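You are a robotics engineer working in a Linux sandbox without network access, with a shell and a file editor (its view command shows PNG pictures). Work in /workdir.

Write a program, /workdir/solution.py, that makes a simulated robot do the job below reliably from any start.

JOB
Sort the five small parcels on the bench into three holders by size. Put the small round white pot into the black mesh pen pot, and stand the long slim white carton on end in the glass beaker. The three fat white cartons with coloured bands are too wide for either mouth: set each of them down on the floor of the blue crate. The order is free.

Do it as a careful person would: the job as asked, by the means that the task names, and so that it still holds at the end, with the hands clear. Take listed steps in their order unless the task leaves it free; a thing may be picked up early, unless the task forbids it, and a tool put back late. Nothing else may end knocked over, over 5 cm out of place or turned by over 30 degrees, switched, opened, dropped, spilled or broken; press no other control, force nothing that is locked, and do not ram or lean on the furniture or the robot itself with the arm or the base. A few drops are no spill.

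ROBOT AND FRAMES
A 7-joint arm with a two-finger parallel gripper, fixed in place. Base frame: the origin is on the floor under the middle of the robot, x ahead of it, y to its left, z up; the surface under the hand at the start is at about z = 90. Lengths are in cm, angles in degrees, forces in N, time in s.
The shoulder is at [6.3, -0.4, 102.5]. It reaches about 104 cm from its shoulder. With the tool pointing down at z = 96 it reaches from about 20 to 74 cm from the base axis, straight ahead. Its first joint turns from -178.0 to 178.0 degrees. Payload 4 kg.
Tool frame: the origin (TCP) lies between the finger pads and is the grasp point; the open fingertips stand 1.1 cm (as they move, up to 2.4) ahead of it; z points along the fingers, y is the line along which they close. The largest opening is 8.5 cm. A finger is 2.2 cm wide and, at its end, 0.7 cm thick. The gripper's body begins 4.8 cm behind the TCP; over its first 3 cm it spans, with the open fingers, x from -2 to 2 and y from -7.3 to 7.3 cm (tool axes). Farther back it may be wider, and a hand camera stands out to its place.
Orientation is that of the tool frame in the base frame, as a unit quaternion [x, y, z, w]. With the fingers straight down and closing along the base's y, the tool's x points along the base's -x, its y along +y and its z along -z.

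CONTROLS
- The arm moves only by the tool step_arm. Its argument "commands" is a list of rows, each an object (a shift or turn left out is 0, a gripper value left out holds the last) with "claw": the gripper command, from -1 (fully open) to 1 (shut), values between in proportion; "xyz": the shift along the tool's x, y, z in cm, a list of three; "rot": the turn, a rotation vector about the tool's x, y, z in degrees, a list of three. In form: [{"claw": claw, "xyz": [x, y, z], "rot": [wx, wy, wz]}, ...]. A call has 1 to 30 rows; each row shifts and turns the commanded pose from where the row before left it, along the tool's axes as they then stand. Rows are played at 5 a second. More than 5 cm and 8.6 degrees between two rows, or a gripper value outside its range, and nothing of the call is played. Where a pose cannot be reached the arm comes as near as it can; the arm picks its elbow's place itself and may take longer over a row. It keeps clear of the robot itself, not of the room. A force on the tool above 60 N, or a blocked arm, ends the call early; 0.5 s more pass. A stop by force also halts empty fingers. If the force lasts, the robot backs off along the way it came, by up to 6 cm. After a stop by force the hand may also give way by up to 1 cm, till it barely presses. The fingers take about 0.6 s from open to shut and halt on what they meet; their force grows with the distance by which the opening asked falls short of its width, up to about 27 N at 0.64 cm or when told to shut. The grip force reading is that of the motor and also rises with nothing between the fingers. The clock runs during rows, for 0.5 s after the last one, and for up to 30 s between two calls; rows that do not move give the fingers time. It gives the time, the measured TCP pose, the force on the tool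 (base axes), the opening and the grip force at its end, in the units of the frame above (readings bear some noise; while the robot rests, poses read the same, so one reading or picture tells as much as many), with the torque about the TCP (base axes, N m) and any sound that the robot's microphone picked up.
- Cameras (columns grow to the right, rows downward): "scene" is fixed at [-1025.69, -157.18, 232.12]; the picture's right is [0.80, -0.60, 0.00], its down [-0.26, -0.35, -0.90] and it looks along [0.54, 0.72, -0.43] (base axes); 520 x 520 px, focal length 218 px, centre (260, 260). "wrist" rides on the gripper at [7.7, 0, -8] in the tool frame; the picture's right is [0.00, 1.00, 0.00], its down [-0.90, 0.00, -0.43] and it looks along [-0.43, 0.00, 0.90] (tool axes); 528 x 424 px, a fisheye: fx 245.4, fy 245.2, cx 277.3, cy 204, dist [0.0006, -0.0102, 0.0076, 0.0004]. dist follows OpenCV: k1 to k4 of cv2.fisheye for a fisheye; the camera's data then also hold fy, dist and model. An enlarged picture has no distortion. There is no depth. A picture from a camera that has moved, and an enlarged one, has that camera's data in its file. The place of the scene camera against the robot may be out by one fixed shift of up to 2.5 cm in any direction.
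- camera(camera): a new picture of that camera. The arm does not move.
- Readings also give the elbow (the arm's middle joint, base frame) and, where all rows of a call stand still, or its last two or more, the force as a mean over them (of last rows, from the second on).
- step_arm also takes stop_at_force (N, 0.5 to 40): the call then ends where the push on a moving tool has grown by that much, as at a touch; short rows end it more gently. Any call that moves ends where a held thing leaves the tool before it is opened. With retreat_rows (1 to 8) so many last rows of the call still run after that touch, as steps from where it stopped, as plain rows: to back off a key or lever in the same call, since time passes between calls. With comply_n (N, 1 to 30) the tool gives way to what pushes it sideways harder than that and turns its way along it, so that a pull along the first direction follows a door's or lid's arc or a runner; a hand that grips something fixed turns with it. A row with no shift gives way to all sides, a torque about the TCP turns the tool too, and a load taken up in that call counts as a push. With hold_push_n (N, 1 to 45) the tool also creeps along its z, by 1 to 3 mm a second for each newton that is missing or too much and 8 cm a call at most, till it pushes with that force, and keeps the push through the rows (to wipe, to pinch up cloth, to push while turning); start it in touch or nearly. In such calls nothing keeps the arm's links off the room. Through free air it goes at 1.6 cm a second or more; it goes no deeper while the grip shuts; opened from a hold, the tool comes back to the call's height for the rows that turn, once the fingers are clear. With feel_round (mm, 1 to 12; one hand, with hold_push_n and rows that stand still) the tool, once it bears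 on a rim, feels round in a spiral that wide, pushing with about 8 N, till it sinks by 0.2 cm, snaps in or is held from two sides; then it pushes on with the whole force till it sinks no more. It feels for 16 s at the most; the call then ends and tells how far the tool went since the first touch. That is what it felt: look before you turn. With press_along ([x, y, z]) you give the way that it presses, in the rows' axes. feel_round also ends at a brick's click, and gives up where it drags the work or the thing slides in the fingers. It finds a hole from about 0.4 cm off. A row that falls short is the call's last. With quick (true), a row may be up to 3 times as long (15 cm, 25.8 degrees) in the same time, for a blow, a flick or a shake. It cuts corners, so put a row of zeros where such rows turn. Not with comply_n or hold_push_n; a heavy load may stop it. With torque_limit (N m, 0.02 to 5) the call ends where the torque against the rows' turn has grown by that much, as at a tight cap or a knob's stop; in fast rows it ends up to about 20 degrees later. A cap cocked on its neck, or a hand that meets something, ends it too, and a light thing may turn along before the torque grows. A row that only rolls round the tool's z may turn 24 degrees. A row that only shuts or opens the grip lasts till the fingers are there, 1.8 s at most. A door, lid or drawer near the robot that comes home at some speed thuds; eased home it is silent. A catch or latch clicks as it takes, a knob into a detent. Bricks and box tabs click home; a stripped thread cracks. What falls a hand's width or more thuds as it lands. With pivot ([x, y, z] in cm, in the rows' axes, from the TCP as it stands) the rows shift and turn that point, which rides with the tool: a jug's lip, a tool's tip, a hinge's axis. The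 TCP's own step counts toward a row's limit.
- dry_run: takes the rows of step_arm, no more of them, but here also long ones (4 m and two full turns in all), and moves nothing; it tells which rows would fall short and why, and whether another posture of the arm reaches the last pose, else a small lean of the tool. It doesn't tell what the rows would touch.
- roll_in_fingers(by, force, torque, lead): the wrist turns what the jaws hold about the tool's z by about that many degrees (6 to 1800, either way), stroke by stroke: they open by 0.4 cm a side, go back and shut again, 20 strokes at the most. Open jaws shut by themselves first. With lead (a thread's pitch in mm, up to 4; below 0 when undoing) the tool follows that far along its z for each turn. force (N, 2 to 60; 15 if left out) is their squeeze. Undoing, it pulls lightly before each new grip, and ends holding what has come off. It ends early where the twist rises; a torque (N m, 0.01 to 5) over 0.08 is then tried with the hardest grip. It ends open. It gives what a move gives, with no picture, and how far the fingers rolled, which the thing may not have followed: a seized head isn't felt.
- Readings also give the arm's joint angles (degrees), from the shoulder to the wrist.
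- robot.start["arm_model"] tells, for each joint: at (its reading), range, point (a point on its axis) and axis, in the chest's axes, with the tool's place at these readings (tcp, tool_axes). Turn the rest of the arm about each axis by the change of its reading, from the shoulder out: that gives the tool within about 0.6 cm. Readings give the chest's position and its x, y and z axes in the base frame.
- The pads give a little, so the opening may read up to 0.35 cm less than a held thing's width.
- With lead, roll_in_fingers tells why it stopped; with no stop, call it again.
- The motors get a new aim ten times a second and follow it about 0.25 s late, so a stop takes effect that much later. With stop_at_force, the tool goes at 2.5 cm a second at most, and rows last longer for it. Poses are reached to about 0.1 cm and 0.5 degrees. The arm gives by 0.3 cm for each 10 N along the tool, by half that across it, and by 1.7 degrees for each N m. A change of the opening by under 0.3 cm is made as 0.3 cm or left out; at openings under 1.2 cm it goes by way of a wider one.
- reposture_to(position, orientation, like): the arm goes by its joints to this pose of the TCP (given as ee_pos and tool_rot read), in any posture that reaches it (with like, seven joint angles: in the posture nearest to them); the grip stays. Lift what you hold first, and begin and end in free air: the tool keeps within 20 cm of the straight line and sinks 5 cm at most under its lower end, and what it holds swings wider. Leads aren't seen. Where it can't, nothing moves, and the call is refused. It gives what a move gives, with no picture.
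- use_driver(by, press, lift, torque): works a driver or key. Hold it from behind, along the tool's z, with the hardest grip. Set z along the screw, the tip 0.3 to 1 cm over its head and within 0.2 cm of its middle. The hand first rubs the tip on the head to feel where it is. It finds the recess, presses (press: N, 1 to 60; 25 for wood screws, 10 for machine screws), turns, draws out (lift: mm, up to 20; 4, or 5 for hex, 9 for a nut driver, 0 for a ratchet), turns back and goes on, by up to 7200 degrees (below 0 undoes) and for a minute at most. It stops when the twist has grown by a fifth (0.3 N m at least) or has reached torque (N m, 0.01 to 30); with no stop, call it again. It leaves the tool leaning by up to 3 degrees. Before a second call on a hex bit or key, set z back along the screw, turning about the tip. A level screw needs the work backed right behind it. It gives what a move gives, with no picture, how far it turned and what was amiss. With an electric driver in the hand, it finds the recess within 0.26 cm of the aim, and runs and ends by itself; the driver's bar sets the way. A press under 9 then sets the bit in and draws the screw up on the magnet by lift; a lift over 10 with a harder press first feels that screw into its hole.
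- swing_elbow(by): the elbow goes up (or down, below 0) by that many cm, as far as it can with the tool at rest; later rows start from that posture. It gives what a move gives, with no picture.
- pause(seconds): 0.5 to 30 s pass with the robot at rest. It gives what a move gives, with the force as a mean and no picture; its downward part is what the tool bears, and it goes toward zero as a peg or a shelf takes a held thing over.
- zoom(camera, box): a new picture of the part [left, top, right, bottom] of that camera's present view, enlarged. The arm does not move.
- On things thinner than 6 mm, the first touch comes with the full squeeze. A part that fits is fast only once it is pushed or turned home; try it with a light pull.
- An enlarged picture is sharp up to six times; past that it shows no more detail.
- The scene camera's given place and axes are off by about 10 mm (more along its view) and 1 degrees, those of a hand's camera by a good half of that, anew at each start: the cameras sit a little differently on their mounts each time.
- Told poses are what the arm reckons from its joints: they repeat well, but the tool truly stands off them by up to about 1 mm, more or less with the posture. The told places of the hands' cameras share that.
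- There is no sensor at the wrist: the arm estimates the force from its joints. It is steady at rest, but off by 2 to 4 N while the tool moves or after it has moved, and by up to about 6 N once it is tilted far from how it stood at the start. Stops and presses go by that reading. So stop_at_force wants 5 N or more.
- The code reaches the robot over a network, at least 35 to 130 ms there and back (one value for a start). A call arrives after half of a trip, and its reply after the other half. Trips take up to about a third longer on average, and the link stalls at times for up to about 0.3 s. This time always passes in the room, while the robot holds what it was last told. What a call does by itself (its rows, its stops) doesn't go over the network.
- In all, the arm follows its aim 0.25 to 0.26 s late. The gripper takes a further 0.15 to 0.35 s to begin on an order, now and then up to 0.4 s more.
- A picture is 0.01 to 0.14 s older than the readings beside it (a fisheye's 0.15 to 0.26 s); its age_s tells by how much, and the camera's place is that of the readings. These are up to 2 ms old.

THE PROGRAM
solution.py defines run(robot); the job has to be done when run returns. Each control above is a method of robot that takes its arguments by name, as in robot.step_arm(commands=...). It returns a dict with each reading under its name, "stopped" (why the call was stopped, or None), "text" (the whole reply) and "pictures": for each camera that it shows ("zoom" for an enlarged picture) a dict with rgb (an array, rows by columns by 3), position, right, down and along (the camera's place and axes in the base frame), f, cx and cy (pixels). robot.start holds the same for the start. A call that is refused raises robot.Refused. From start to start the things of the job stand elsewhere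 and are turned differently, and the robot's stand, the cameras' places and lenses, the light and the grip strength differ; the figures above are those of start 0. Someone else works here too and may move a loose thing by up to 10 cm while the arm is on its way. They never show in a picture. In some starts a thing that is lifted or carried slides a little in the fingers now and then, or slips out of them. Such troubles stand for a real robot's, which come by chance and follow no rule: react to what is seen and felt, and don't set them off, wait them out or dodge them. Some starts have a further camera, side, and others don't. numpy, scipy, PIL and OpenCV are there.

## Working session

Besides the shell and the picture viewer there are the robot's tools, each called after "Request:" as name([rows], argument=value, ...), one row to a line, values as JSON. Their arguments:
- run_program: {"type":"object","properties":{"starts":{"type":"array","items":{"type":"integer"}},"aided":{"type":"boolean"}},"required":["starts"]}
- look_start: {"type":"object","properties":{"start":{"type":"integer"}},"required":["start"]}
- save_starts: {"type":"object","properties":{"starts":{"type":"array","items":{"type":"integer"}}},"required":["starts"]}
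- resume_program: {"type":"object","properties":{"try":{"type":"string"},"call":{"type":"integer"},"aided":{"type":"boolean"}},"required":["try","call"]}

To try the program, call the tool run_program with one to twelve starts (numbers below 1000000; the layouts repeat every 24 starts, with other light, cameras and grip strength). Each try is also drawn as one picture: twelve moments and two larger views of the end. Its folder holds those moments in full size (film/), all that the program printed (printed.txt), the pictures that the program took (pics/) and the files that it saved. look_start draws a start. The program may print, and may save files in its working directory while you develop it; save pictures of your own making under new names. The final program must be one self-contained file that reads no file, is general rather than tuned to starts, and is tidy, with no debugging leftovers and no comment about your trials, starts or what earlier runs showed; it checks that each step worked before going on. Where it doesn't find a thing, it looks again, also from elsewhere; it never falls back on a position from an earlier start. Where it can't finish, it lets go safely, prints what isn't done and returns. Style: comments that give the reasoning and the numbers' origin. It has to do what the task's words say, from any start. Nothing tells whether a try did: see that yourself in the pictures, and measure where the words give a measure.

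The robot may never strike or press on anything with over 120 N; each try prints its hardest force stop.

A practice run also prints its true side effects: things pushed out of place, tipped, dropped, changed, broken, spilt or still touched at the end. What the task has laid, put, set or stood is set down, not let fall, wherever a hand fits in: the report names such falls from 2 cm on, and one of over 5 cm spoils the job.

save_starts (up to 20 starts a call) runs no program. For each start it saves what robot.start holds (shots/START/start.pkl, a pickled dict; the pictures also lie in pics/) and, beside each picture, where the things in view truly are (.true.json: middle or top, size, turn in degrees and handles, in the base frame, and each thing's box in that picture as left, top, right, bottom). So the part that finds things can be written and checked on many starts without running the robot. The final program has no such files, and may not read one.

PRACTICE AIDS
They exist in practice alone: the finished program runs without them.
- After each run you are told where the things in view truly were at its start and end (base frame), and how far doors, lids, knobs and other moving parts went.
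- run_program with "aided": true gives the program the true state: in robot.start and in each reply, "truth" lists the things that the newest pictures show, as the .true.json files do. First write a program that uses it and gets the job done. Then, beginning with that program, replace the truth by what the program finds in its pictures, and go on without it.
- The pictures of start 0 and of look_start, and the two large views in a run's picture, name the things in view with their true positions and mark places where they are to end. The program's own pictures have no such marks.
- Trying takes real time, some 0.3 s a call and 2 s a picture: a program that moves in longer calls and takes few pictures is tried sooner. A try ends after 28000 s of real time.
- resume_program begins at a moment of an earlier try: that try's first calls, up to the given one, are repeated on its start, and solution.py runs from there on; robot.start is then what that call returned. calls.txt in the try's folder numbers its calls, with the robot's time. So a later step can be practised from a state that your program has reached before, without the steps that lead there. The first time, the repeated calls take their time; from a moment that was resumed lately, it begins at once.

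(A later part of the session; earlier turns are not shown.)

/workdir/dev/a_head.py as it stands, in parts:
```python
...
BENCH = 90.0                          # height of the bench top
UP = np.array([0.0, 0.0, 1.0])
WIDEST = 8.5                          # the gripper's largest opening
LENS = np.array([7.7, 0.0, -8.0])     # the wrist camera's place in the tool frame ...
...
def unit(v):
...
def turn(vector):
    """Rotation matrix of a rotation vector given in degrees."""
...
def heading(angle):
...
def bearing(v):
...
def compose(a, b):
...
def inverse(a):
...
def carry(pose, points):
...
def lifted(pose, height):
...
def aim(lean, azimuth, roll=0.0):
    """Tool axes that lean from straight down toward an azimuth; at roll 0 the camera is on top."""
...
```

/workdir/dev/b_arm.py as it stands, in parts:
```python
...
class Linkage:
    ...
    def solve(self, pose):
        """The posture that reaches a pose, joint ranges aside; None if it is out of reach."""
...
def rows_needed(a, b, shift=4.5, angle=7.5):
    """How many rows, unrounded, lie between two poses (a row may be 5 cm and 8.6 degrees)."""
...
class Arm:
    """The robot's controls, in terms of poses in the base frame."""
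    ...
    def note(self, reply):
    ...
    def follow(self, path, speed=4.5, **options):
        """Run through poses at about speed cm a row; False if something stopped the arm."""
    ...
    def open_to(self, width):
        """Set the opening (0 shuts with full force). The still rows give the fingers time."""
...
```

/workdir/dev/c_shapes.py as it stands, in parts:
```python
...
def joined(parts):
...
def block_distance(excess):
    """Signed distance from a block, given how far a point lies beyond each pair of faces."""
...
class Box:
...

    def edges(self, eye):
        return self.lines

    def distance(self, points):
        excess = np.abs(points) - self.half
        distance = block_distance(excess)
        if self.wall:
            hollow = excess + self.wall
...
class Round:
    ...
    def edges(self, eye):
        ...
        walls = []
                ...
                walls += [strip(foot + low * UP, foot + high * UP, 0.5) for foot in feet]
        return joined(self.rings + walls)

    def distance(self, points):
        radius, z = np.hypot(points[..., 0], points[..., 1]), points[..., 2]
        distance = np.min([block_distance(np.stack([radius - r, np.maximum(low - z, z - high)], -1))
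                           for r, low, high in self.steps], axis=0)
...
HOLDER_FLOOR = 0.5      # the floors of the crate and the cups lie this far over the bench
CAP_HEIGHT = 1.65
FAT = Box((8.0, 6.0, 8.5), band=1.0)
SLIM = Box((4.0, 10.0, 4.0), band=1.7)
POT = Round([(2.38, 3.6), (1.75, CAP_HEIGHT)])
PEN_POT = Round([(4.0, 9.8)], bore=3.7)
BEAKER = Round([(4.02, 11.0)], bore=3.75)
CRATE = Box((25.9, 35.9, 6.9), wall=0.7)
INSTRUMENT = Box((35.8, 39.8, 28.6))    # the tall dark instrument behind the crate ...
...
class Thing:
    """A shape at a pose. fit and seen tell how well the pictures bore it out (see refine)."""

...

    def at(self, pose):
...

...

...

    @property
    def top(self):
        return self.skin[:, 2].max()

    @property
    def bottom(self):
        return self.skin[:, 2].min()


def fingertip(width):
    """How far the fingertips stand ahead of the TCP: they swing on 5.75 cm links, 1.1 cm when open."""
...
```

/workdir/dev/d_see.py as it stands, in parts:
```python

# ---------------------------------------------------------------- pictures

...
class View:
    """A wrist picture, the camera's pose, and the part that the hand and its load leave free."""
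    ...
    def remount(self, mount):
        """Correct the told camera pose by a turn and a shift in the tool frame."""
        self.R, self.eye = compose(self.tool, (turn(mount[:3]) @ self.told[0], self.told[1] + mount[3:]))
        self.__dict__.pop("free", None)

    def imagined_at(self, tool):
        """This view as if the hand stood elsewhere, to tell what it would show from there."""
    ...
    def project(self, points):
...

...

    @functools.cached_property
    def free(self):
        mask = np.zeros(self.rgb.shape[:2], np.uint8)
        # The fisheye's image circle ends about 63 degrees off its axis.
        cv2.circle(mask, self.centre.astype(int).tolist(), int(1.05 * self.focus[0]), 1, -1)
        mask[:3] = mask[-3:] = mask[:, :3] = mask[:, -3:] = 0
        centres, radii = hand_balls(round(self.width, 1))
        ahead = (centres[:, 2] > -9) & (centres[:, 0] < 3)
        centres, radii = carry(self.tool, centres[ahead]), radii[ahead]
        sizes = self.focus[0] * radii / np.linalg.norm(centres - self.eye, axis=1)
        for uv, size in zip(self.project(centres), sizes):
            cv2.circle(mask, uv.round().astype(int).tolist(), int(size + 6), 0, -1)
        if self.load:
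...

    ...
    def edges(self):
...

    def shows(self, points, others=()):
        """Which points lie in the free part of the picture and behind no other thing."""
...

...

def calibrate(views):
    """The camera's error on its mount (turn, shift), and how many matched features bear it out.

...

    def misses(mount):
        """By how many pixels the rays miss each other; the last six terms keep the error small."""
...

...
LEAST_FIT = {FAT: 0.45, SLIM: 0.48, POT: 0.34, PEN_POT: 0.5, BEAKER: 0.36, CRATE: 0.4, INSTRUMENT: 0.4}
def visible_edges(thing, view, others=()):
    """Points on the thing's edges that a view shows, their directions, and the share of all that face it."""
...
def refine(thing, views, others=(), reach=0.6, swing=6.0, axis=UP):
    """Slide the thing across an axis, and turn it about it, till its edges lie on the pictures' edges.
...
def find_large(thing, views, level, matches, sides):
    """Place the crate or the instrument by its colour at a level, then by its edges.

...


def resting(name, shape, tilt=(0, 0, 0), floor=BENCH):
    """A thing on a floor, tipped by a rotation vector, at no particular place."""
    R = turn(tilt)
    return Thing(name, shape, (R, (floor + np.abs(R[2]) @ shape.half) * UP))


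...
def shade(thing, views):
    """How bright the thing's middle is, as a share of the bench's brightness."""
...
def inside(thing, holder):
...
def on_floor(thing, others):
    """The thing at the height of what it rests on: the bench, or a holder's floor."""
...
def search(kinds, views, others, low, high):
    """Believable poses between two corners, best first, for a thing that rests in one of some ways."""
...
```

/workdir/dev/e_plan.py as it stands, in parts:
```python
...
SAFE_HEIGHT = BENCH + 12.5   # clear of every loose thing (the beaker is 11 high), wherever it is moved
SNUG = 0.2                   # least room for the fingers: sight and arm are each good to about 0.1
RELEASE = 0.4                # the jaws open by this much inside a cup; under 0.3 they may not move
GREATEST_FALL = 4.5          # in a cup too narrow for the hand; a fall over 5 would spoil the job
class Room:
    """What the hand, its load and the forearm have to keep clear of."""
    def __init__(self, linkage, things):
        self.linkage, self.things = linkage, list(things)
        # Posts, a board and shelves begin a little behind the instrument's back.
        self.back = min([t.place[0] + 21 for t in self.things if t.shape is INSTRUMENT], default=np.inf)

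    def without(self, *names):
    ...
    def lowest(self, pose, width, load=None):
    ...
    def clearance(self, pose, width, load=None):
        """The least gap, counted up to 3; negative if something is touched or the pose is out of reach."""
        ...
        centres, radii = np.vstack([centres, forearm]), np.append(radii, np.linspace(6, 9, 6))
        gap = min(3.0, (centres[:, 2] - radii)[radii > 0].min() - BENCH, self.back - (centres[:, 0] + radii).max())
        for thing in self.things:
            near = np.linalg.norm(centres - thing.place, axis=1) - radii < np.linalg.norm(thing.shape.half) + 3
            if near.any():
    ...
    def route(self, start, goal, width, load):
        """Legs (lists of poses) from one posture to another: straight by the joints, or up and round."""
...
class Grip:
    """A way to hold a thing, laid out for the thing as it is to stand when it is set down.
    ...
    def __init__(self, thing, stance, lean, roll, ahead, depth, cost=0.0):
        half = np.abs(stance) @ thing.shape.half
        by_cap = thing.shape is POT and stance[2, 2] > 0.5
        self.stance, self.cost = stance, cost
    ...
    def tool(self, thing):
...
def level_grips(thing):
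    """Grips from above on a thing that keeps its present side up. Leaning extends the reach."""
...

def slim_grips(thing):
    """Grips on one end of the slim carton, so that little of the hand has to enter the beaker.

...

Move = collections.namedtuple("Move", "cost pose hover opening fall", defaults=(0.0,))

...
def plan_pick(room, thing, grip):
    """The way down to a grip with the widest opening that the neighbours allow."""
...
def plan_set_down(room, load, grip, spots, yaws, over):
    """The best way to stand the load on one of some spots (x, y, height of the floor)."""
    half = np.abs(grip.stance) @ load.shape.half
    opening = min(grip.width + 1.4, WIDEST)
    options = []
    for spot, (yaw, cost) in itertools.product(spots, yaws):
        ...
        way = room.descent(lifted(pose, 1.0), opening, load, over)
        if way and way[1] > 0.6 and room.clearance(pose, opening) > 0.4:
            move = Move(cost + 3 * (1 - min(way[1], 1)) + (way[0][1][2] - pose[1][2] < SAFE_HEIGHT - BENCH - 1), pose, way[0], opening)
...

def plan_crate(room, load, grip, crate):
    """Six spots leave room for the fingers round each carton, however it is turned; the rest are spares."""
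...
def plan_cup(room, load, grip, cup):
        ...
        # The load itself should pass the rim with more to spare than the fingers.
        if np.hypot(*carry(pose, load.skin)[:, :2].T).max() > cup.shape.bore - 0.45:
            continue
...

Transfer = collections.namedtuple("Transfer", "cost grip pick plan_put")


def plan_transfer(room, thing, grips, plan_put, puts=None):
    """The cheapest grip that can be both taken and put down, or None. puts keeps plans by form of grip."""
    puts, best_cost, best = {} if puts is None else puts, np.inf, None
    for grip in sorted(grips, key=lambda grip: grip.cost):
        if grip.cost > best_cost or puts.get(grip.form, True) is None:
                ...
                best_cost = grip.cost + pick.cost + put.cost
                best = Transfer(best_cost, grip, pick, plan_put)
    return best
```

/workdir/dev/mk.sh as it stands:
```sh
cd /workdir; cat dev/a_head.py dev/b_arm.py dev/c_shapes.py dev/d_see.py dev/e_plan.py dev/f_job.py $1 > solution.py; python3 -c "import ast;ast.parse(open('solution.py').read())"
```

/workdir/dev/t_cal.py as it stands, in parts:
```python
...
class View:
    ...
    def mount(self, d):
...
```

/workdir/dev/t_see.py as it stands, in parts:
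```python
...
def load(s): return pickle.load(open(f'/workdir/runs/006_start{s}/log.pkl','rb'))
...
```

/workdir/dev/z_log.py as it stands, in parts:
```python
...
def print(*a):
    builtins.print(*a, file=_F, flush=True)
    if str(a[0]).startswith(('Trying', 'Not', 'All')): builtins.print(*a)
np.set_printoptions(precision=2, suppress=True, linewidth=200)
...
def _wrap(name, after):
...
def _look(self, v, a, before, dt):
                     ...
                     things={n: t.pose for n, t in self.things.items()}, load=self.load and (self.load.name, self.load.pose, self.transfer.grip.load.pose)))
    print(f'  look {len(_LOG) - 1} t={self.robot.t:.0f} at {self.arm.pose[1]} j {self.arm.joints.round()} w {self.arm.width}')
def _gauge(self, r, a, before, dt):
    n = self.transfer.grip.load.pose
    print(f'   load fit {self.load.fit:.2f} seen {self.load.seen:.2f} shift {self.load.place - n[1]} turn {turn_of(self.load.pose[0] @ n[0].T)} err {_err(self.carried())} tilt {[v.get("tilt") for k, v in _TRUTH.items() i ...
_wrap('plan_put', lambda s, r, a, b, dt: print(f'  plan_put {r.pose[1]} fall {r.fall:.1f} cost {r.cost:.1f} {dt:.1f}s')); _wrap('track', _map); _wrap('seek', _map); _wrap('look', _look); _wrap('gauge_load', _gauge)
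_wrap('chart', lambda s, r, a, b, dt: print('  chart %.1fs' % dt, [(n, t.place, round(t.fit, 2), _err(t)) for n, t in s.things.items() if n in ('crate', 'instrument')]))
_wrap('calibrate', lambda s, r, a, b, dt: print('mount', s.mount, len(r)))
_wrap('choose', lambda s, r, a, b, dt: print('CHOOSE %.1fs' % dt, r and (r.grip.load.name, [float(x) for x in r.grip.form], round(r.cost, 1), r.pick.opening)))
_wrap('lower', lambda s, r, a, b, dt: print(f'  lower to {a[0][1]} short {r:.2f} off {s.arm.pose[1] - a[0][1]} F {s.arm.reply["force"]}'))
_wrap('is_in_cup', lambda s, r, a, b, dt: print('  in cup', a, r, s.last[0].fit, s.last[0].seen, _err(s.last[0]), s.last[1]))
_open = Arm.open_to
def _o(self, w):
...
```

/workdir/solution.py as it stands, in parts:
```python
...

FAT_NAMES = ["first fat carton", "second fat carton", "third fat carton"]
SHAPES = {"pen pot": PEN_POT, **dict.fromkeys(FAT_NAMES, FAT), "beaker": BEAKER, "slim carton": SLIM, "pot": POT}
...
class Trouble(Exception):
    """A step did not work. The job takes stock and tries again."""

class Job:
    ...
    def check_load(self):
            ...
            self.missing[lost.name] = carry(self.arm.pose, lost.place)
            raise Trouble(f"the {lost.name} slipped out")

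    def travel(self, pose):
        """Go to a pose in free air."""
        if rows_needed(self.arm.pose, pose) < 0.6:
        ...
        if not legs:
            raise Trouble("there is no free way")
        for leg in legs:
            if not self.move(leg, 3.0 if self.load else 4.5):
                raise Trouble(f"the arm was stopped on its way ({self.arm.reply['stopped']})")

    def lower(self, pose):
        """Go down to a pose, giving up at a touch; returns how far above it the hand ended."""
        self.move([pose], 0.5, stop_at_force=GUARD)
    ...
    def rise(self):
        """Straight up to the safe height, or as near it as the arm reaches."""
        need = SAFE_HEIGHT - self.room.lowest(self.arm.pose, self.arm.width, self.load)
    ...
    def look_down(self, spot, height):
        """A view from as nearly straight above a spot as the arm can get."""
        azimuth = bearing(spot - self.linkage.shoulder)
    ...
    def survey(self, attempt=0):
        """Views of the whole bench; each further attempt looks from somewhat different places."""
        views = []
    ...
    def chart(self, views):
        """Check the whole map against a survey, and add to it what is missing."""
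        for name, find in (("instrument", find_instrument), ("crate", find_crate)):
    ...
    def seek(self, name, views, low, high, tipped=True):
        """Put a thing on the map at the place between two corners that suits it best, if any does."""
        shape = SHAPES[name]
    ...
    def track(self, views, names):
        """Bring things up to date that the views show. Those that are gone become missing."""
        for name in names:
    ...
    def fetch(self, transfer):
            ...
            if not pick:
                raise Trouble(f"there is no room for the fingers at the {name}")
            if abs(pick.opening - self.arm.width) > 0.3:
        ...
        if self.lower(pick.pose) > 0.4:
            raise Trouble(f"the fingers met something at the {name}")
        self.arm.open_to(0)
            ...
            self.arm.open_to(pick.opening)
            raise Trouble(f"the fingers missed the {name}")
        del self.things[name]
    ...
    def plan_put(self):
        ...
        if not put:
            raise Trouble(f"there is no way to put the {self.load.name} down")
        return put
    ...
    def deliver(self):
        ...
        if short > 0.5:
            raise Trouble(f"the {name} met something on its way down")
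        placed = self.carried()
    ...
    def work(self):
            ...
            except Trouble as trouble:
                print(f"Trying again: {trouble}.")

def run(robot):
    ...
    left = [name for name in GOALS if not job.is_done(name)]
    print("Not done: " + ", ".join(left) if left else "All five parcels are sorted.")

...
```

View /tmp/o.png

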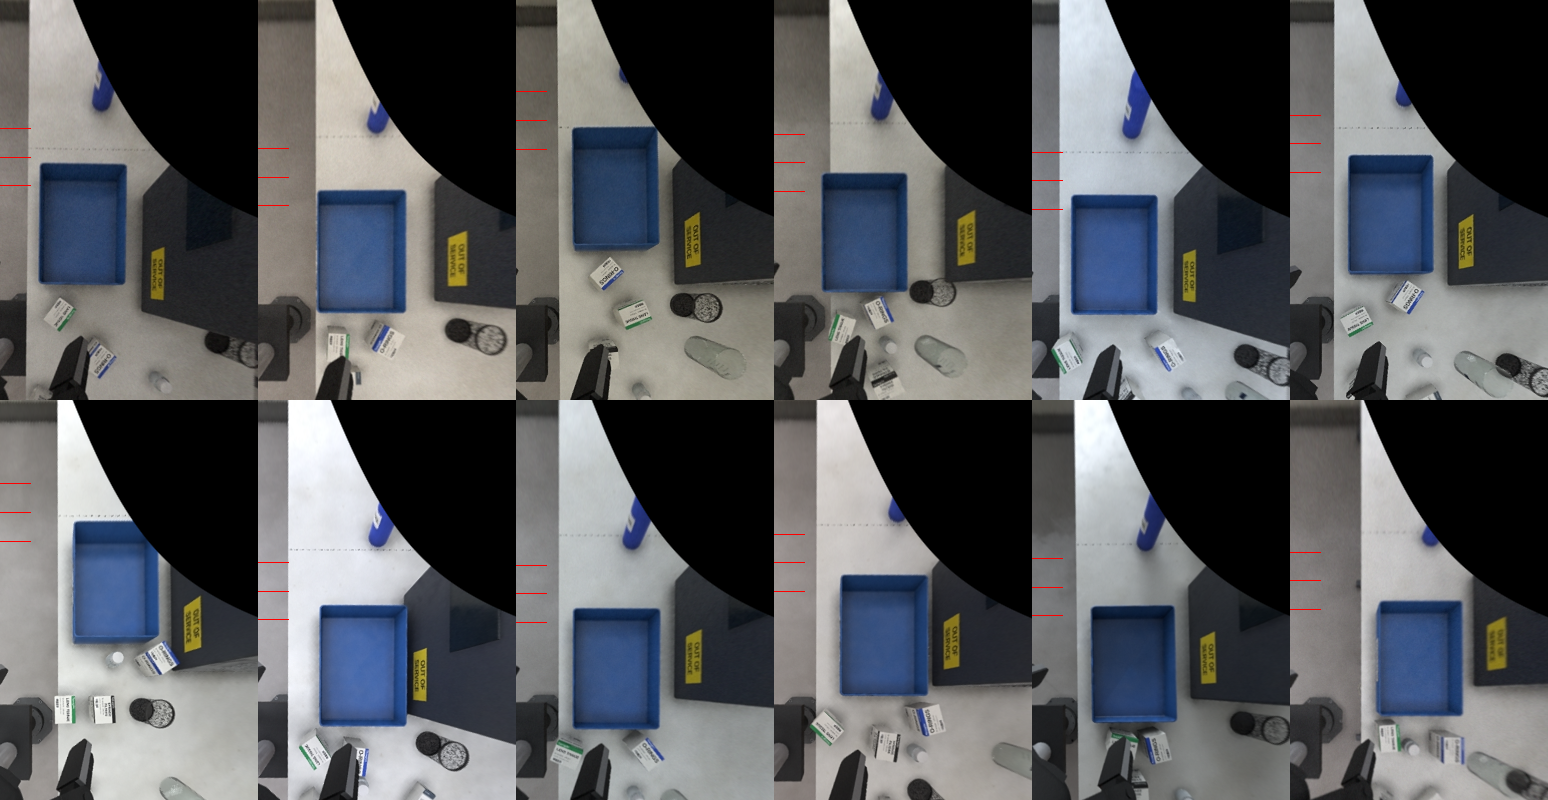

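```bash
cd /workdir && export OMP_NUM_THREADS=1 OPENBLAS_NUM_THREADS=1 && cp -r dev /tmp/dev_bak1 && python3 - <<'E'
p='dev/d_see.py'; s=open(p).read()
# shared features
s=s.replace('''    def shows(self, points, others=()):''','''    @functools.cached_property
    def features(self):
        """Places and unit codes of the small SIFT features; large ones lie too loosely."""
        sift = cv2.SIFT_create(contrastThreshold=0.015, enable_precise_upscale=True)
        mask = cv2.erode(self.free.astype(np.uint8), np.ones((9, 9), np.uint8))
        points, codes = sift.detectAndCompute(cv2.cvtColor(self.rgb, cv2.COLOR_RGB2GRAY), mask)
        small = [i for i, point in enumerate(points) if point.size < 9]
        if not small:
            return np.zeros((0, 2)), np.zeros((0, 128))
        return np.array([points[i].pt for i in small]), np.sqrt(codes[small] / codes[small].sum(1, keepdims=True))

    def shows(self, points, others=()):''')
a=s.index('def calibrate(views):'); b=s.index('    def misses(mount):')
s=s[:a]+'''def match(codes_a, codes_b, apart):
    """Index pairs of features that are clearly each other's best match, among those not marked apart."""
    if min(apart.shape) < 2:
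        return np.zeros((2, 0), int)
    unlike = 2 - 2 * codes_a @ codes_b.T + apart
    best, ranked = unlike.argmin(1), np.sort(unlike, 1)
    sure = (ranked[:, 0] < np.minimum(0.6 * ranked[:, 1], 0.2)) & (unlike.argmin(0)[best] == np.arange(len(best)))
    return np.nonzero(sure)[0], best[sure]


def calibrate(views):
    """The camera's error on its mount (turn, shift), and how many matched features bear it out.

    Each feature that two pictures share gives two rays, and these only meet if the mount is right.
    """
    def spots(view):
        rays = view.rays(view.features[0])
        return view.eye + rays * ((BENCH + 5 - view.eye[2]) / np.minimum(rays[:, 2], -0.1))[:, None]

    pairs = []
    for a, b in itertools.combinations(views, 2):
        if np.linalg.norm(a.eye - b.eye) > 5:
            # Only features whose rays come near each other at the parcels' height may match.
            i, j = match(a.features[1], b.features[1], np.linalg.norm(spots(a)[:, None] - spots(b), axis=2) > 10)
            pairs.append((a, b, a.features[0][i], b.features[0][j]))

'''+s[b:]
s=s.replace('''        self.R, self.eye = compose(self.tool, (turn(mount[:3]) @ self.told[0], self.told[1] + mount[3:]))
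        self.__dict__.pop("free", None)
''','''        self.R, self.eye = compose(self.tool, (turn(mount[:3]) @ self.told[0], self.told[1] + mount[3:]))
''')
s+='''

def the_right_way_up(carton, views):
    """Of the four poses in which a fat carton has the same outline, the one that puts its bands on ink.

    A band runs along one edge of the top, and along the upper edges of the two wide sides.
    """
    x, y, z = FAT.half
    across = np.linspace(-0.8 * x, 0.8 * x, 9)
    faces = [((0, 0, 1), [(0, y - 0.5, z), (0, 0, z), (0, -0.5 * y, z)])]
    faces += [((0, s, 0), [(0, s * y, z - 0.6), (0, s * y, 0), (0, s * y, -0.5 * z)]) for s in (-1, 1)]

    def ink(pose):
        total = 0.0
        for view, (normal, lines) in itertools.product(views, faces):
            points = carry(pose, np.array(lines)[:, None] + across[:, None] * [1, 0, 0])
            facing = unit(view.eye - points[0, 4]) @ pose[0] @ normal
            if facing > 0.2 and view.shows(points.reshape(-1, 3)).mean() > 0.8:
                colours = view.colours(points)
                paper = np.percentile(colours[1:], 85, axis=(0, 1))
                # A band takes over 0.6 of the light in some colour, bare card none.
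                total += facing * (np.mean(1 - (colours[0] / paper).min(1)) - 0.3)
        return total

    flips = [turn(180 * axis) for axis in np.vstack([np.zeros(3), np.eye(3)])]
    return carton.at(max(((carton.pose[0] @ flip, carton.place) for flip in flips), key=ink))


# ---------------------------------------------------------------- watching the load

def shifted(load, motion, pad):
    """The load after it has slid (x, z) between the pads and swung (degrees) about their middle."""
    R = turn([0, motion[2], 0])
    return load.at(compose((R, pad - R @ pad + [motion[0], 0, motion[1]]), load.pose))


def follow_print(load, pad, before, now):
    """The load's pose in the tool frame, by how its print has moved since it was gripped; None if it has none.

    Its outline alone would not do: the camera sees the slim carton end on.
    """
    uv, codes = before.features
    rays, points = before.rays(uv) @ before.tool[0], np.tile(carry(inverse(before.tool), before.eye), (len(uv), 1))
    for _ in range(30):           # walk along each ray until it meets the load
        points += rays * np.minimum(load.distance(points), 5)[:, None]
    on = load.distance(points) < 0.02
    i, j = match(codes[on], now.features[1], np.linalg.norm(uv[on][:, None] - now.features[0], axis=2) > 90)
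    marks = carry(inverse(load.pose), points[on][i])
    if len(marks) < 10:
        return None

    def misses(motion):
        seen = now.project(carry(compose(now.tool, shifted(load, motion, pad).pose), marks))
        return (seen - now.features[0][j]).ravel()

    motion = np.zeros(3)
    for tolerance in (20, 3, 0.5):
        motion = least_squares(misses, motion, loss="cauchy", f_scale=tolerance, x_scale=[1, 1, 20]).x
    agree = (np.abs(misses(motion)).reshape(-1, 2).max(1) < 1.2).sum()
    return shifted(load, motion, pad) if agree >= max(8, 0.5 * len(marks)) else None


def follow_outline(load, pad, view):
    """The load's pose in the tool frame by its edges: as it was, unless a slide explains them far better."""
    def fitted(motion, reach):
        held = shifted(load, motion, pad)
        held = refine(held.at(compose(view.tool, held.pose)), [view], reach=reach, swing=4, axis=view.tool[0][:, 1])
        return held.at(compose(inverse(view.tool), held.pose))

    best = fitted((0, 0, 0), 0.15)
    if best.fit > 0.5:
        return best
    for swing in range(-40, 41, 8):
        slid = fitted((0, 0, swing), 1.2)
        # The pads must still lie on it, and it cannot have risen.
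        possible = slid.distance(pad) < 0.9 and (view.tool[0] @ (slid.place - load.place))[2] < 0.3
        if possible and slid.fit > best.fit + 0.1:
            best = slid
    return best if best.fit > 0.35 else load
'''
open(p,'w').write(s)

p='dev/e_plan.py'; s=open(p).read()
s=s.replace("RELEASE = 0.4                # the jaws open by this much inside a cup; under 0.3 they may not move","RELEASE = 0.35               # inside a cup the jaws open only this much wider than their load")
s=s.replace('''        # Posts, a board and shelves begin a little behind the instrument's back.
        self.back = min([t.place[0] + 21 for t in self.things if t.shape is INSTRUMENT], default=np.inf)
''','''        # Posts and a board begin just behind the instrument's back, a bottle 20 to the left of the crate.
        self.back = min([t.place[0] + 19 for t in self.things if t.shape is INSTRUMENT], default=np.inf)
        self.left = min([t.place[1] + 35 for t in self.things if t.shape is CRATE], default=np.inf)
''')
s=s.replace('''        gap = min(3.0, (centres[:, 2] - radii)[radii > 0].min() - BENCH, self.back - (centres[:, 0] + radii).max())
''','''        gap = min(3.0, (centres[:, 2] - radii)[radii > 0].min() - BENCH,
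                  ([self.back, self.left] - centres[:, :2] - radii[:, None]).min())
''')
s=s.replace("by_cap = thing.shape is POT and stance[2, 2] > 0.5","by_cap = thing.shape is POT and stance[2, 2] > 0.5 and depth < CAP_HEIGHT")
a=s.index('def slim_grips'); b=s.index('Move = collections')
s=s[:a]+'''def righting_grips(thing):
    """Grips that give a tipped thing a quarter turn toward upright: the tool leans one way, then the other."""
    turns = [np.eye(3)] if thing.pose[0][2, 2] > -0.5 else [turn([0, 90, 0]), turn([0, -90, 0])]
    yaws = range(0, 360, 90) if thing.pose[0][2, 2] > -0.5 else (0, 180)
    spins = range(0, 360, 30) if thing.shape.is_round and thing.pose[0][2, 2] < -0.5 else (0,)
    for R, yaw, spin, lean, roll in itertools.product(turns, yaws, spins, (45, 35, 55), (0, 180)):
        stance = turn(yaw * UP) @ R @ turn(spin * UP)
        half = np.abs(stance) @ thing.shape.half if not thing.shape.is_round else np.full(3, 2.4)
        # The fingertips reach 3 past both faces of the near corner, which then just clears the finger links.
        yield Grip(thing, stance, lean, roll, min(0, 3 - half[0]), min(3, half[2]), 2 + abs(lean - 45) / 15)


def slim_grips(thing):
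    """Grips on one end of the slim carton, so that little of the hand has to enter the beaker.

    A lying carton is taken with the tool leaning by 90 degrees less the lean over the beaker.
    """
    for end, side, lean, roll in itertools.product((-90, 90), range(0, 360, 90), (0, 12, *range(25, 56, 5)), (0, 180)):
        stance = turn(side * UP) @ turn([end, 0, 0])
        yield Grip(thing, stance, lean, roll, min(lean / 60, 0.5), 1.6, abs(lean - 40) / 15 if lean > 12 else 0)


def pot_grips(thing):
    """Grips on the pot's cap, with the pads' lowest corner (1.1 off their middle) just over its shoulder."""
    for yaw, lean, roll in itertools.product(range(0, 360, 15), range(0, 56, 5), (0, 180)):
        if roll == 0 or thing.pose[0][2, 2] < 0.5:
            depth = CAP_HEIGHT - 0.3 - 1.1 * np.sin(np.radians(lean))
            yield Grip(thing, turn(yaw * UP), lean, roll, min(lean / 60, 0.5), depth, lean / 30)


def final_grips(thing):
    """The grips by which a parcel can go straight to its holder."""
    if thing.shape is FAT:
        return level_grips(thing) if thing.upright else righting_grips(thing) if thing.pose[0][2, 2] > -0.5 else []
    return slim_grips(thing) if thing.shape is SLIM else pot_grips(thing)


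'''+s[b:]
s=s.replace("if np.hypot(*carry(pose, load.skin)[:, :2].T).max() > cup.shape.bore - 0.45:","if np.hypot(*carry(pose, load.skin)[:, :2].T).max() > cup.shape.bore - 0.65:")
s=s.replace('"Transfer", "cost grip pick plan_put")','"Transfer", "cost grip pick put plan_put")')
s=s.replace("best = Transfer(best_cost, grip, pick, plan_put)","best = Transfer(best_cost, grip, pick, put, plan_put)")
s=s.replace('''def plan_transfer(room, thing, grips, plan_put, puts=None):
    """The cheapest grip that can be both taken and put down, or None. puts keeps plans by form of grip."""
    puts, best_cost, best = {} if puts is None else puts, np.inf, None
''','''def plan_transfer(room, thing, grips, plan_put):
    """The cheapest grip that can be both taken and put down, or None."""
    puts, best_cost, best = {}, np.inf, None
''')
s=s.replace('''    half = np.abs(grip.stance) @ load.shape.half
    opening = min(grip.width + 1.4, WIDEST)
''','''    half = load.shape.extent(grip.stance)
    opening = min(grip.width + 1.4, WIDEST)
''')
s=s.replace('''        if way and way[1] > 0.6 and room.clearance(pose, opening) > 0.4:''','''        if way and way[1] > 0.6 and room.clearance(pose, opening) > 0.3:''')
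s=s.replace("half = np.abs(stance) @ thing.shape.half if not thing.shape.is_round else np.full(3, 2.4)","half = thing.shape.extent(stance)")
s=s.replace("half = np.abs(stance) @ thing.shape.half","half = thing.shape.extent(stance)")
s=s.replace("half = np.abs(grip.stance) @ load.shape.half","half = load.shape.extent(grip.stance)")
open(p,'w').write(s)

p='dev/c_shapes.py'; s=open(p).read()
s=s.replace('''    def edges(self, eye):
        return self.lines
''','''    def edges(self, eye):
        return self.lines

    def extent(self, R):
        """Half the size along the axes of a frame into which R turns it."""
        return np.abs(R) @ self.half
''')
s=s.replace('''        return joined(self.rings + walls)
''','''        return joined(self.rings + walls)

    def extent(self, R):
        return np.hypot(R[:, 0], R[:, 1]) * self.half[0] + np.abs(R[:, 2]) * self.half[2]
''')
s=s.replace('''    @property
    def top(self):''','''    @property
    def upright(self):
        return self.pose[0][2, 2] > 0.9

    @property
    def top(self):''')
open(p,'w').write(s)
p='dev/d_see.py'; s=open(p).read()
s=s.replace("(floor + np.abs(R[2]) @ shape.half) * UP","(floor + shape.extent(R)[2]) * UP")
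open(p,'w').write(s)
E
cat > dev/f_job.py <<'E'


# ---------------------------------------------------------------- the job

FAT_NAMES = ["first fat carton", "second fat carton", "third fat carton"]
# In the order in which they are sought: the dark pen pot, found first, cannot be mistaken for the beaker.
SHAPES = {"pen pot": PEN_POT, **dict.fromkeys(FAT_NAMES, FAT), "beaker": BEAKER, "slim carton": SLIM, "pot": POT}
GOALS = {**dict.fromkeys(FAT_NAMES, "crate"), "pot": "pen pot", "slim carton": "beaker"}
# The other ways in which a parcel can come to rest after a fall, as turns from the usual one.
TIPPED = {FAT: [(180, 0, 0), (90, 0, 0), (0, 90, 0)], SLIM: [(0, 90, 0), (90, 0, 0)], POT: [(180, 0, 0), (90, 0, 0)]}
WORK_AREA = (12, -42), (104, 80)
# Viewpoints (TCP, lean, azimuth) that cover the bench within reach and keep off the instrument's corner of it.
SURVEY = [((33, 0, 127), 22, 0), ((29, 26, 128), 28, 48), ((48, 12, 127), 30, 10),
          ((71, 0, 125), 38, 0), ((54, -14, 121), 25, -15), ((30, -10, 118), 15, -20)]
GUARD = 10.0     # N; the force reading wanders by up to 6 N while the arm moves
SQUEEZE = 0.55   # asking for this much less than a parcel's width gives 14 to 22 N; cartons crush at about 30
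MOVED = 0.8      # a thing found this far from its place in the map has been moved, not misjudged


class Trouble(Exception):
    """A step did not work. The job takes stock and tries again."""


class Job:
    def __init__(self, robot):
        self.robot, self.arm = robot, Arm(robot)
        self.linkage = self.arm.linkage
        self.mount = np.zeros(6)
        self.things = {}          # the map: all that stands on the bench or in the crate
        self.missing = {}         # things to be looked for, and where each was last
        self.in_cups = set()
        self.landmarks = []       # where things stood at first; all between them is bench
        self.load = None          # what the fingers hold, in the tool frame ...
        self.transfer = None      # ... the plan for it ...
        self.gripped = None       # ... and the view of it when the fingers had just closed

    @property
    def room(self):
        return Room(self.linkage, self.things.values())

    def others(self, name):
        return [thing for thing in self.things.values() if thing.name != name]

    def carried(self):
        return self.load.at(compose(self.arm.pose, self.load.pose))

    # ------------------------------------------------------------ moving

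    def posture(self):
        q = self.linkage.solve(self.arm.pose)
        if q is None:
            return self.arm.joints[[0, 1, 3, 4, 5, 6]]
        q[5] += 360 * round((self.arm.joints[6] - q[5]) / 360)
        return q

    def holds(self, grip):
        """Empty jaws close to the opening asked; on a parcel they halt within 0.15 of its width."""
        return -0.6 * SQUEEZE < self.arm.width - grip.width < 0.6

    def rest(self):
        self.arm.rest()
        if self.load and not self.holds(self.transfer.grip):
            lost, self.load = self.carried(), None
            self.missing[lost.name] = lost.place
            raise Trouble(f"the {lost.name} slipped out")

    def move(self, path, speed, **options):
        """Follow a path; False if the arm was stopped, and trouble if that was by losing the load."""
        arrived = self.arm.follow(path, speed, **options)
        if not arrived:
            self.rest()
        return arrived

    def travel(self, pose):
        """Go to a pose in free air."""
        if rows_needed(self.arm.pose, pose) < 0.6:
            legs = [[pose]]
        else:
            legs = self.room.route(self.posture(), self.linkage.solve(pose), self.arm.width, self.load)
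        if not legs:
            raise Trouble("there is no free way")
        for leg in legs:
            if not self.move(leg, 4.5):
                raise Trouble("the arm was stopped on its way")

    def lower(self, pose):
        """Go down to a pose, giving up at a touch; returns how far above it the hand ended."""
        self.move([pose], 0.6, stop_at_force=GUARD)
        return self.arm.pose[1][2] - pose[1][2]

    def rise(self):
        """Straight up to the safe height, or as near it as the arm reaches."""
        need = SAFE_HEIGHT - self.room.lowest(self.arm.pose, self.arm.width, self.load)
        for height in np.arange(need, 0.3, -0.5):
            pose = lifted(self.arm.pose, height)
            if self.linkage.posture(pose) is not None:
                if not self.move([pose], 1.5):
                    raise Trouble("the arm was stopped while it rose")
                return

    # ------------------------------------------------------------ looking

    def look(self):
        """A view from where the hand is. It also brings the load's pose up to date."""
        self.rest()               # a picture is up to 0.26 s older than the readings
        picture = self.robot.camera(camera="wrist")["pictures"]["wrist"]
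        view = View(picture, self.arm.pose, self.arm.width, self.mount)
        if not self.load:
            return view
        pad = np.array([0, 0, fingertip(self.arm.width) - 0.7])
        self.load = (self.load.shape is not POT and follow_print(self.transfer.grip.load, pad, self.gripped, view)
                     or follow_outline(self.load, pad, view))
        return View(picture, self.arm.pose, self.arm.width, self.mount, self.carried())

    def look_down(self, spot, height):
        """A view from as nearly straight above a spot as the arm can get."""
        azimuth = bearing(spot - self.linkage.shoulder)
        room, width = self.room, self.arm.width
        for back, aside, lean in itertools.product((0, 3, 6, 12, 20), (0, -25, 25), (25, 15, 35, 5, 45)):
            R = aim(lean, azimuth + aside)
            pose = R, np.append(spot[:2], BENCH + height) - back * heading(azimuth + aside) - R @ LENS
            if (self.linkage.posture(pose) is not None and room.clearance(pose, width, self.load) > 1.5
                    and room.lowest(pose, width, self.load) > SAFE_HEIGHT):
                self.travel(pose)
                break
        return self.look()

    def survey(self, attempt=0):
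        """Views of the whole bench; each further attempt looks from somewhat different places."""
        views = []
        for place, lean, azimuth in SURVEY:
            shift, roll = [((0, 0, 0), 0), ((-3, -4, -2), 25), ((-4, 2, 1), -25)][attempt]
            self.travel((aim(lean, azimuth, roll), np.add(place, shift)))
            views.append(self.look())
        return views

    def first_survey(self):
        """Look over the whole bench, and find the camera's true place from those views."""
        views = [View(self.robot.start["pictures"]["wrist"], self.arm.pose, self.arm.width)]
        # This view is rolled against the others, or a shift of the camera would look like one of the bench.
        pose = aim(0, 0, 90 if self.arm.joints[6] < 0 else -90), np.array([38.0, 6.0, 122.0])
        like = np.insert(self.linkage.solve(pose), 2, 0.0)
        self.arm.note(self.robot.reposture_to(position=pose[1].tolist(), like=like.tolist(),
                                              orientation=Rotation.from_matrix(pose[0]).as_quat().tolist()))
        views.append(self.look())
        for attempt in range(3):
            views += self.survey(attempt)
            self.mount, support = calibrate(views)
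            self.chart(views)
            if support > 60 and len(self.things) == len(SHAPES) + 2:
                break
        self.landmarks = [thing.place[:2] for thing in self.things.values()]

    def chart(self, views):
        """Check the whole map against a survey, and add to it what is missing."""
        self.track(views, list(self.things))
        for name, find in (("instrument", find_instrument), ("crate", find_crate)):
            if name not in self.things:
                thing = find(views)
                if thing.fit > LEAST_FIT[thing.shape]:
                    self.things[name] = thing
                    self.missing.pop(name, None)
        for name in SHAPES:
            if name not in self.things and name not in self.in_cups and not (self.load and self.load.name == name):
                self.seek(name, views, *WORK_AREA)

    def seek(self, name, views, low, high):
        """Put a thing on the map at the place between two corners that suits it best, if any does."""
        shape = SHAPES[name]
        tilts = [(0, 0, 0)] + (TIPPED.get(shape, []) if self.landmarks else [])
        found = search([resting(name, shape, tilt) for tilt in tilts], views, self.others(name), low, high)
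        if found:
            self.things[name] = the_right_way_up(found[0], views) if shape is FAT and self.landmarks else found[0]
            self.missing.pop(name, None)

    def track(self, views, names):
        """Bring things up to date that the views show. Those that are gone become missing."""
        for name in names:
            old, others = self.things[name], self.others(name)
            new = refine(old, views, others)
            if new.seen < 0.4:
                continue
            if new.fit < 0.75 * old.fit and name in SHAPES:
                # A thing that was moved a little can still lie on some of its old edges.
                rivals = search([old.at((old.pose[0], old.place * UP))], views, others, old.place - 14, old.place + 14)
                new = next((rival for rival in rivals if rival.fit > new.fit + 0.1 and rival.seen > 0.4), new)
            if new.fit > 0.75 * LEAST_FIT[new.shape]:
                self.things[name] = new
            elif name != "instrument":
                self.missing[name] = self.things.pop(name).place

    def check_round(self, spot):
        """Look at the things round a spot; it is trouble if any has left its place."""
        near = {name: thing for name, thing in self.things.items()
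                if name != "instrument" and thing.distance(np.append(spot[:2], BENCH + 0.3)) < 13}
        self.track([self.look()], near)
        for name, thing in near.items():
            if name in self.missing or np.linalg.norm(self.things[name].place - thing.place) > MOVED:
                raise Trouble(f"the {name} is not where it was")

    def find_missing(self):
        """Look for each missing thing round its last place, then in its cup, then over the whole bench."""
        if not self.load:
            self.arm.open_to(WIDEST)
        for name, place in list(self.missing.items()):
            if name in SHAPES:
                # From three sides, so that the side faces of a tipped carton show as well.
                azimuth = bearing(place - self.linkage.shoulder)
                views = [self.look_down(place + 11 * heading(azimuth + side), 33) for side in (110, 0, -110)]
                self.track(views, [n for n, t in self.things.items() if np.linalg.norm(t.place - place) < 25])
                self.seek(name, views, place - 22, place + 22)
            if name in self.missing and GOALS.get(name, "crate") != "crate" and not self.load:
                self.check_cup(name)
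        for attempt in range(3):
            if self.missing:
                self.chart(self.survey(attempt))
        for name in list(self.missing):
            print(f"The {name} cannot be found.")
            del self.missing[name]

    def check_cup(self, name):
        """Look into a parcel's cup from above, and note the parcel as sorted if it stands there."""
        if GOALS[name] not in self.things:
            return
        views = [self.look_down(self.things[GOALS[name]].place, 27)]
        self.track(views, [GOALS[name]])
        if GOALS[name] in self.things:
            stand = resting(name, SHAPES[name], (90, 0, 0) if name == "slim carton" else (0, 0, 0), BENCH + HOLDER_FLOOR)
            stand = stand.at((stand.pose[0], stand.place + self.things[GOALS[name]].place * [1, 1, 0]))
            found = refine(stand, views, reach=1.5, swing=46)
            if found.fit > 0.36 and (shade(found, views) or 0) > 0.55:
                self.in_cups.add(name)
                self.missing.pop(name, None)
            self.last = found, shade(found, views)

    # ------------------------------------------------------------ deciding

    def is_done(self, name):
        if GOALS[name] != "crate":
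            return name in self.in_cups
        thing, crate = self.things.get(name), self.things.get("crate")
        return bool(thing and crate and thing.upright and inside(thing, crate))

    def into_holder(self, room, load, grip):
        holder = self.things.get(GOALS[load.name])
        return holder and (plan_crate if holder.shape is CRATE else plan_cup)(room, load, grip, holder)

    def free_spots(self, name, near):
        """A few places on the bench with room round them, within easy reach and not far from a point."""
        hull = cv2.convexHull(np.array(self.landmarks, np.float32))
        grid = np.array([(x, y, BENCH) for x in range(20, 90, 3) for y in range(-30, 60, 3)
                         if cv2.pointPolygonTest(hull, (x, y), True) > 2])
        gaps = np.min([block_distance(np.abs((grid - t.place) @ t.pose[0]) - t.shape.half) for t in self.others(name)], 0)
        reach = np.linalg.norm((grid - self.linkage.shoulder)[:, :2], axis=1)
        costs = np.maximum(0, 13 - gaps) + 0.2 * np.abs(reach - 50) + 0.1 * np.linalg.norm(grid - near, axis=1)
        spots = []
        for spot in grid[np.argsort(costs)]:
            if len(spots) < 4 and all(np.linalg.norm(spot - other) > 8 for other in spots):
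                spots.append(spot)
        return spots

    def plan_progress(self, room, thing):
        """A transfer into the holder, or else one that turns a tipped parcel toward upright on the bench."""
        transfer = plan_transfer(room, thing, final_grips(thing), self.into_holder)
        if transfer or thing.upright or thing.shape is SLIM:
            return transfer
        onto = onto_bench(self.free_spots(thing.name, thing.place), range(0, 360, 30))
        return plan_transfer(room, thing, righting_grips(thing), onto)

    def plan_shift(self, thing):
        """A transfer to a place on the bench from which the parcel can be taken as it has to be."""
        for spot, yaw in itertools.product(self.free_spots(thing.name, thing.place), range(0, 360, 45)):
            transfer = plan_transfer(self.room, thing, level_grips(thing), onto_bench([spot], [yaw]))
            if transfer:
                laid = thing.at(compose(transfer.put.pose, transfer.grip.load.pose))
                if self.plan_progress(Room(self.linkage, self.others(thing.name) + [laid]), laid):
                    return transfer
        return None

    def choose(self):
        """The easiest transfer among those left. Fat cartons go first, since that clears the bench."""
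        left = [self.things[name] for name, holder in GOALS.items()
                if name in self.things and holder in self.things and not self.is_done(name)]
        for plan in (lambda thing: self.plan_progress(self.room, thing), self.plan_shift):
            for shape in (FAT, POT, SLIM):
                transfers = [t for t in (plan(thing) for thing in left if thing.shape is shape) if t]
                if transfers:
                    return min(transfers, key=lambda transfer: transfer.cost)
        return None

    # ------------------------------------------------------------ handling

    def fetch(self, transfer):
        """Take a parcel up, looking at it again from the safe height and from just above it."""
        grip, pick, name = transfer.grip, transfer.pick, transfer.grip.load.name
        self.arm.open_to(pick.opening)
        self.travel(pick.hover)
        for last in (False, True):
            self.check_round(self.things[name].place)
            pick = plan_pick(self.room, self.things[name], grip)
            if not pick:
                raise Trouble(f"there is no room for the fingers at the {name}")
            if abs(pick.opening - self.arm.width) > 0.3:
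                self.arm.open_to(pick.opening)
            above = lifted(pick.pose, self.things[name].top + 1.5 - self.room.lowest(pick.pose, pick.opening))
            if self.lower(above) > 0.5 or last and self.lower(pick.pose) > 0.4:
                raise Trouble(f"the fingers met something at the {name}")
        self.arm.open_to(grip.width - SQUEEZE)
        self.gripped = self.look()
        if not self.holds(grip):
            self.arm.open_to(pick.opening)
            self.missing[name] = self.things.pop(name).place
            raise Trouble(f"the fingers missed the {name}")
        del self.things[name]
        self.load, self.transfer = grip.load, transfer
        self.rise()

    def plan_put(self):
        """How to put the load down as it now sits in the fingers: as planned, or else anywhere on the bench."""
        room, grip = self.room, self.transfer.grip
        put = self.transfer.plan_put(room, self.load, grip)
        if not put:
            onto = onto_bench(self.free_spots(self.load.name, self.arm.pose[1]), range(0, 360, 30))
            self.transfer = self.transfer._replace(plan_put=onto)
            put = onto(room, self.load, grip)
        if not put:
            raise Trouble(f"there is no way to put the {self.load.name} down")
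        return put

    def beside(self, hover, cup, view):
        """A pose near the hover over a cup, and on the way to it, from which the load does not hide the cup."""
        room, options = self.room, [(0.0, hover)]
        for distance, side in itertools.product((0, 4, 7), range(0, 360, 45)):
            pose = hover[0], hover[1] + distance * heading(side)
            if self.linkage.posture(pose) is not None and room.clearance(pose, self.arm.width, self.load) > 1.5:
                detour = distance + np.linalg.norm(pose[1] - self.arm.pose[1]) - np.linalg.norm(hover[1] - self.arm.pose[1])
                shown = visible_edges(cup, view.imagined_at(pose))[2].sum()
                options.append((shown - 0.01 * (distance + detour), pose))
        return max(options, key=lambda option: option[0])[1]

    def deliver(self):
        """Carry the load to its place, look again at both, set it down, and see that it stands there."""
        name = self.load.name
        view = self.look()
        put = self.plan_put()
        to_cup = self.transfer.plan_put == self.into_holder and GOALS[name] != "crate"
        self.travel(self.beside(put.hover, self.things[GOALS[name]], view) if to_cup else put.hover)
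        for _ in range(3):
            self.check_round(carry(put.pose, self.load.place))
            put = self.plan_put()
            arrived = rows_needed(self.arm.pose, put.hover) < 0.4
            self.travel(put.hover)
            if arrived:
                break
        if self.lower(put.pose) > 0.5:
            raise Trouble(f"the {name} met something on its way down")
        placed, self.load = self.carried(), None
        self.missing[name] = placed.place      # until it is seen in its place
        self.arm.open_to(put.opening)
        self.rise()
        if put.fall:
            self.check_cup(name)
        else:
            level = turn(bearing(placed.pose[0] @ self.transfer.grip.stance[0]) * UP) @ self.transfer.grip.stance
            self.things[name] = on_floor(Thing(name, placed.shape, (level, placed.place), fit=0.8), self.others(name))
            del self.missing[name]
            views = [self.look()]
            self.track(views, [name])
            if name in self.things and placed.shape is FAT:
                self.things[name] = the_right_way_up(self.things[name], views)

    def work(self):
        self.first_survey()
        checked = False
        for _ in range(60):
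            try:
                self.rise()
                if self.missing:
                    self.find_missing()
                elif self.load:
                    self.deliver()
                elif transfer := self.choose():
                    checked = False
                    self.fetch(transfer)
                elif checked:
                    return
                else:
                    # A last look over everything also leaves the hand high and clear.
                    self.arm.open_to(WIDEST)
                    self.chart(self.survey())
                    checked = True
            except Trouble as trouble:
                print(f"Trying again: {trouble}.")


def run(robot):
    job = Job(robot)
    job.work()
    left = [name for name in GOALS if not job.is_done(name)]
    print("Not done: " + ", ".join(left) if left else "All five parcels are sorted.")
E
python3 - <<'E'
p='/workdir/dev/e_plan.py'; s=open(p).read()
s=s.replace('''def plan_crate(''','''def onto_bench(spots, yaws):
    """A planner that stands a load on the bench, at one of some spots and turns."""
    return functools.partial(plan_set_down, spots=spots, yaws=[(yaw, 0) for yaw in yaws], over=BENCH + 4)


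def plan_crate(''')
open(p,'w').write(s)
p='/workdir/dev/z_log.py'; s=open(p).read()
s=s.replace("; _wrap('gauge_load', _gauge)","")
s=s.replace("""j {self.arm.joints.round()} w {self.arm.width}')\n""","""j {self.arm.joints.round()} w {self.arm.width}')\n    if self.load: _gauge(self, 0, 0, 0, 0)\n""")
s=s.replace("_wrap('calibrate', lambda s, r, a, b, dt: print('mount', s.mount, len(r)))","_wrap('first_survey', lambda s, r, a, b, dt: print('mount', s.mount))")
s=s.replace("_wrap('is_in_cup', lambda s, r, a, b, dt: print('  in cup', a, r,","_wrap('check_cup', lambda s, r, a, b, dt: print('  in cup', a, s.in_cups,")
s=s.replace("round(r.cost, 1), r.pick.opening)","float(round(r.cost, 1)), float(round(r.pick.opening, 1)), 'holder' if r.plan_put == s.into_holder else 'bench')")
s=s.replace("_open = Arm.open_to","""_fp = follow_print
def follow_print(*a):
    r = _fp(*a)
    if not r: print('   no print')
    return r
_open = Arm.open_to""")
s=s.replace("('Trying', 'Not', 'All')","('Trying', 'Not', 'All', 'The ')")
open(p,'w').write(s)
E
sh dev/mk.sh dev/z_log.py; python3 dev/t_chart.py 24 27
```

```text
24 9 instr 0.69/0.6/0.00 crate 0.74/0.8/0.57 13s
27 9 instr 0.67/0.4/0.00 crate 0.68/0.2/0.58 13s
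```

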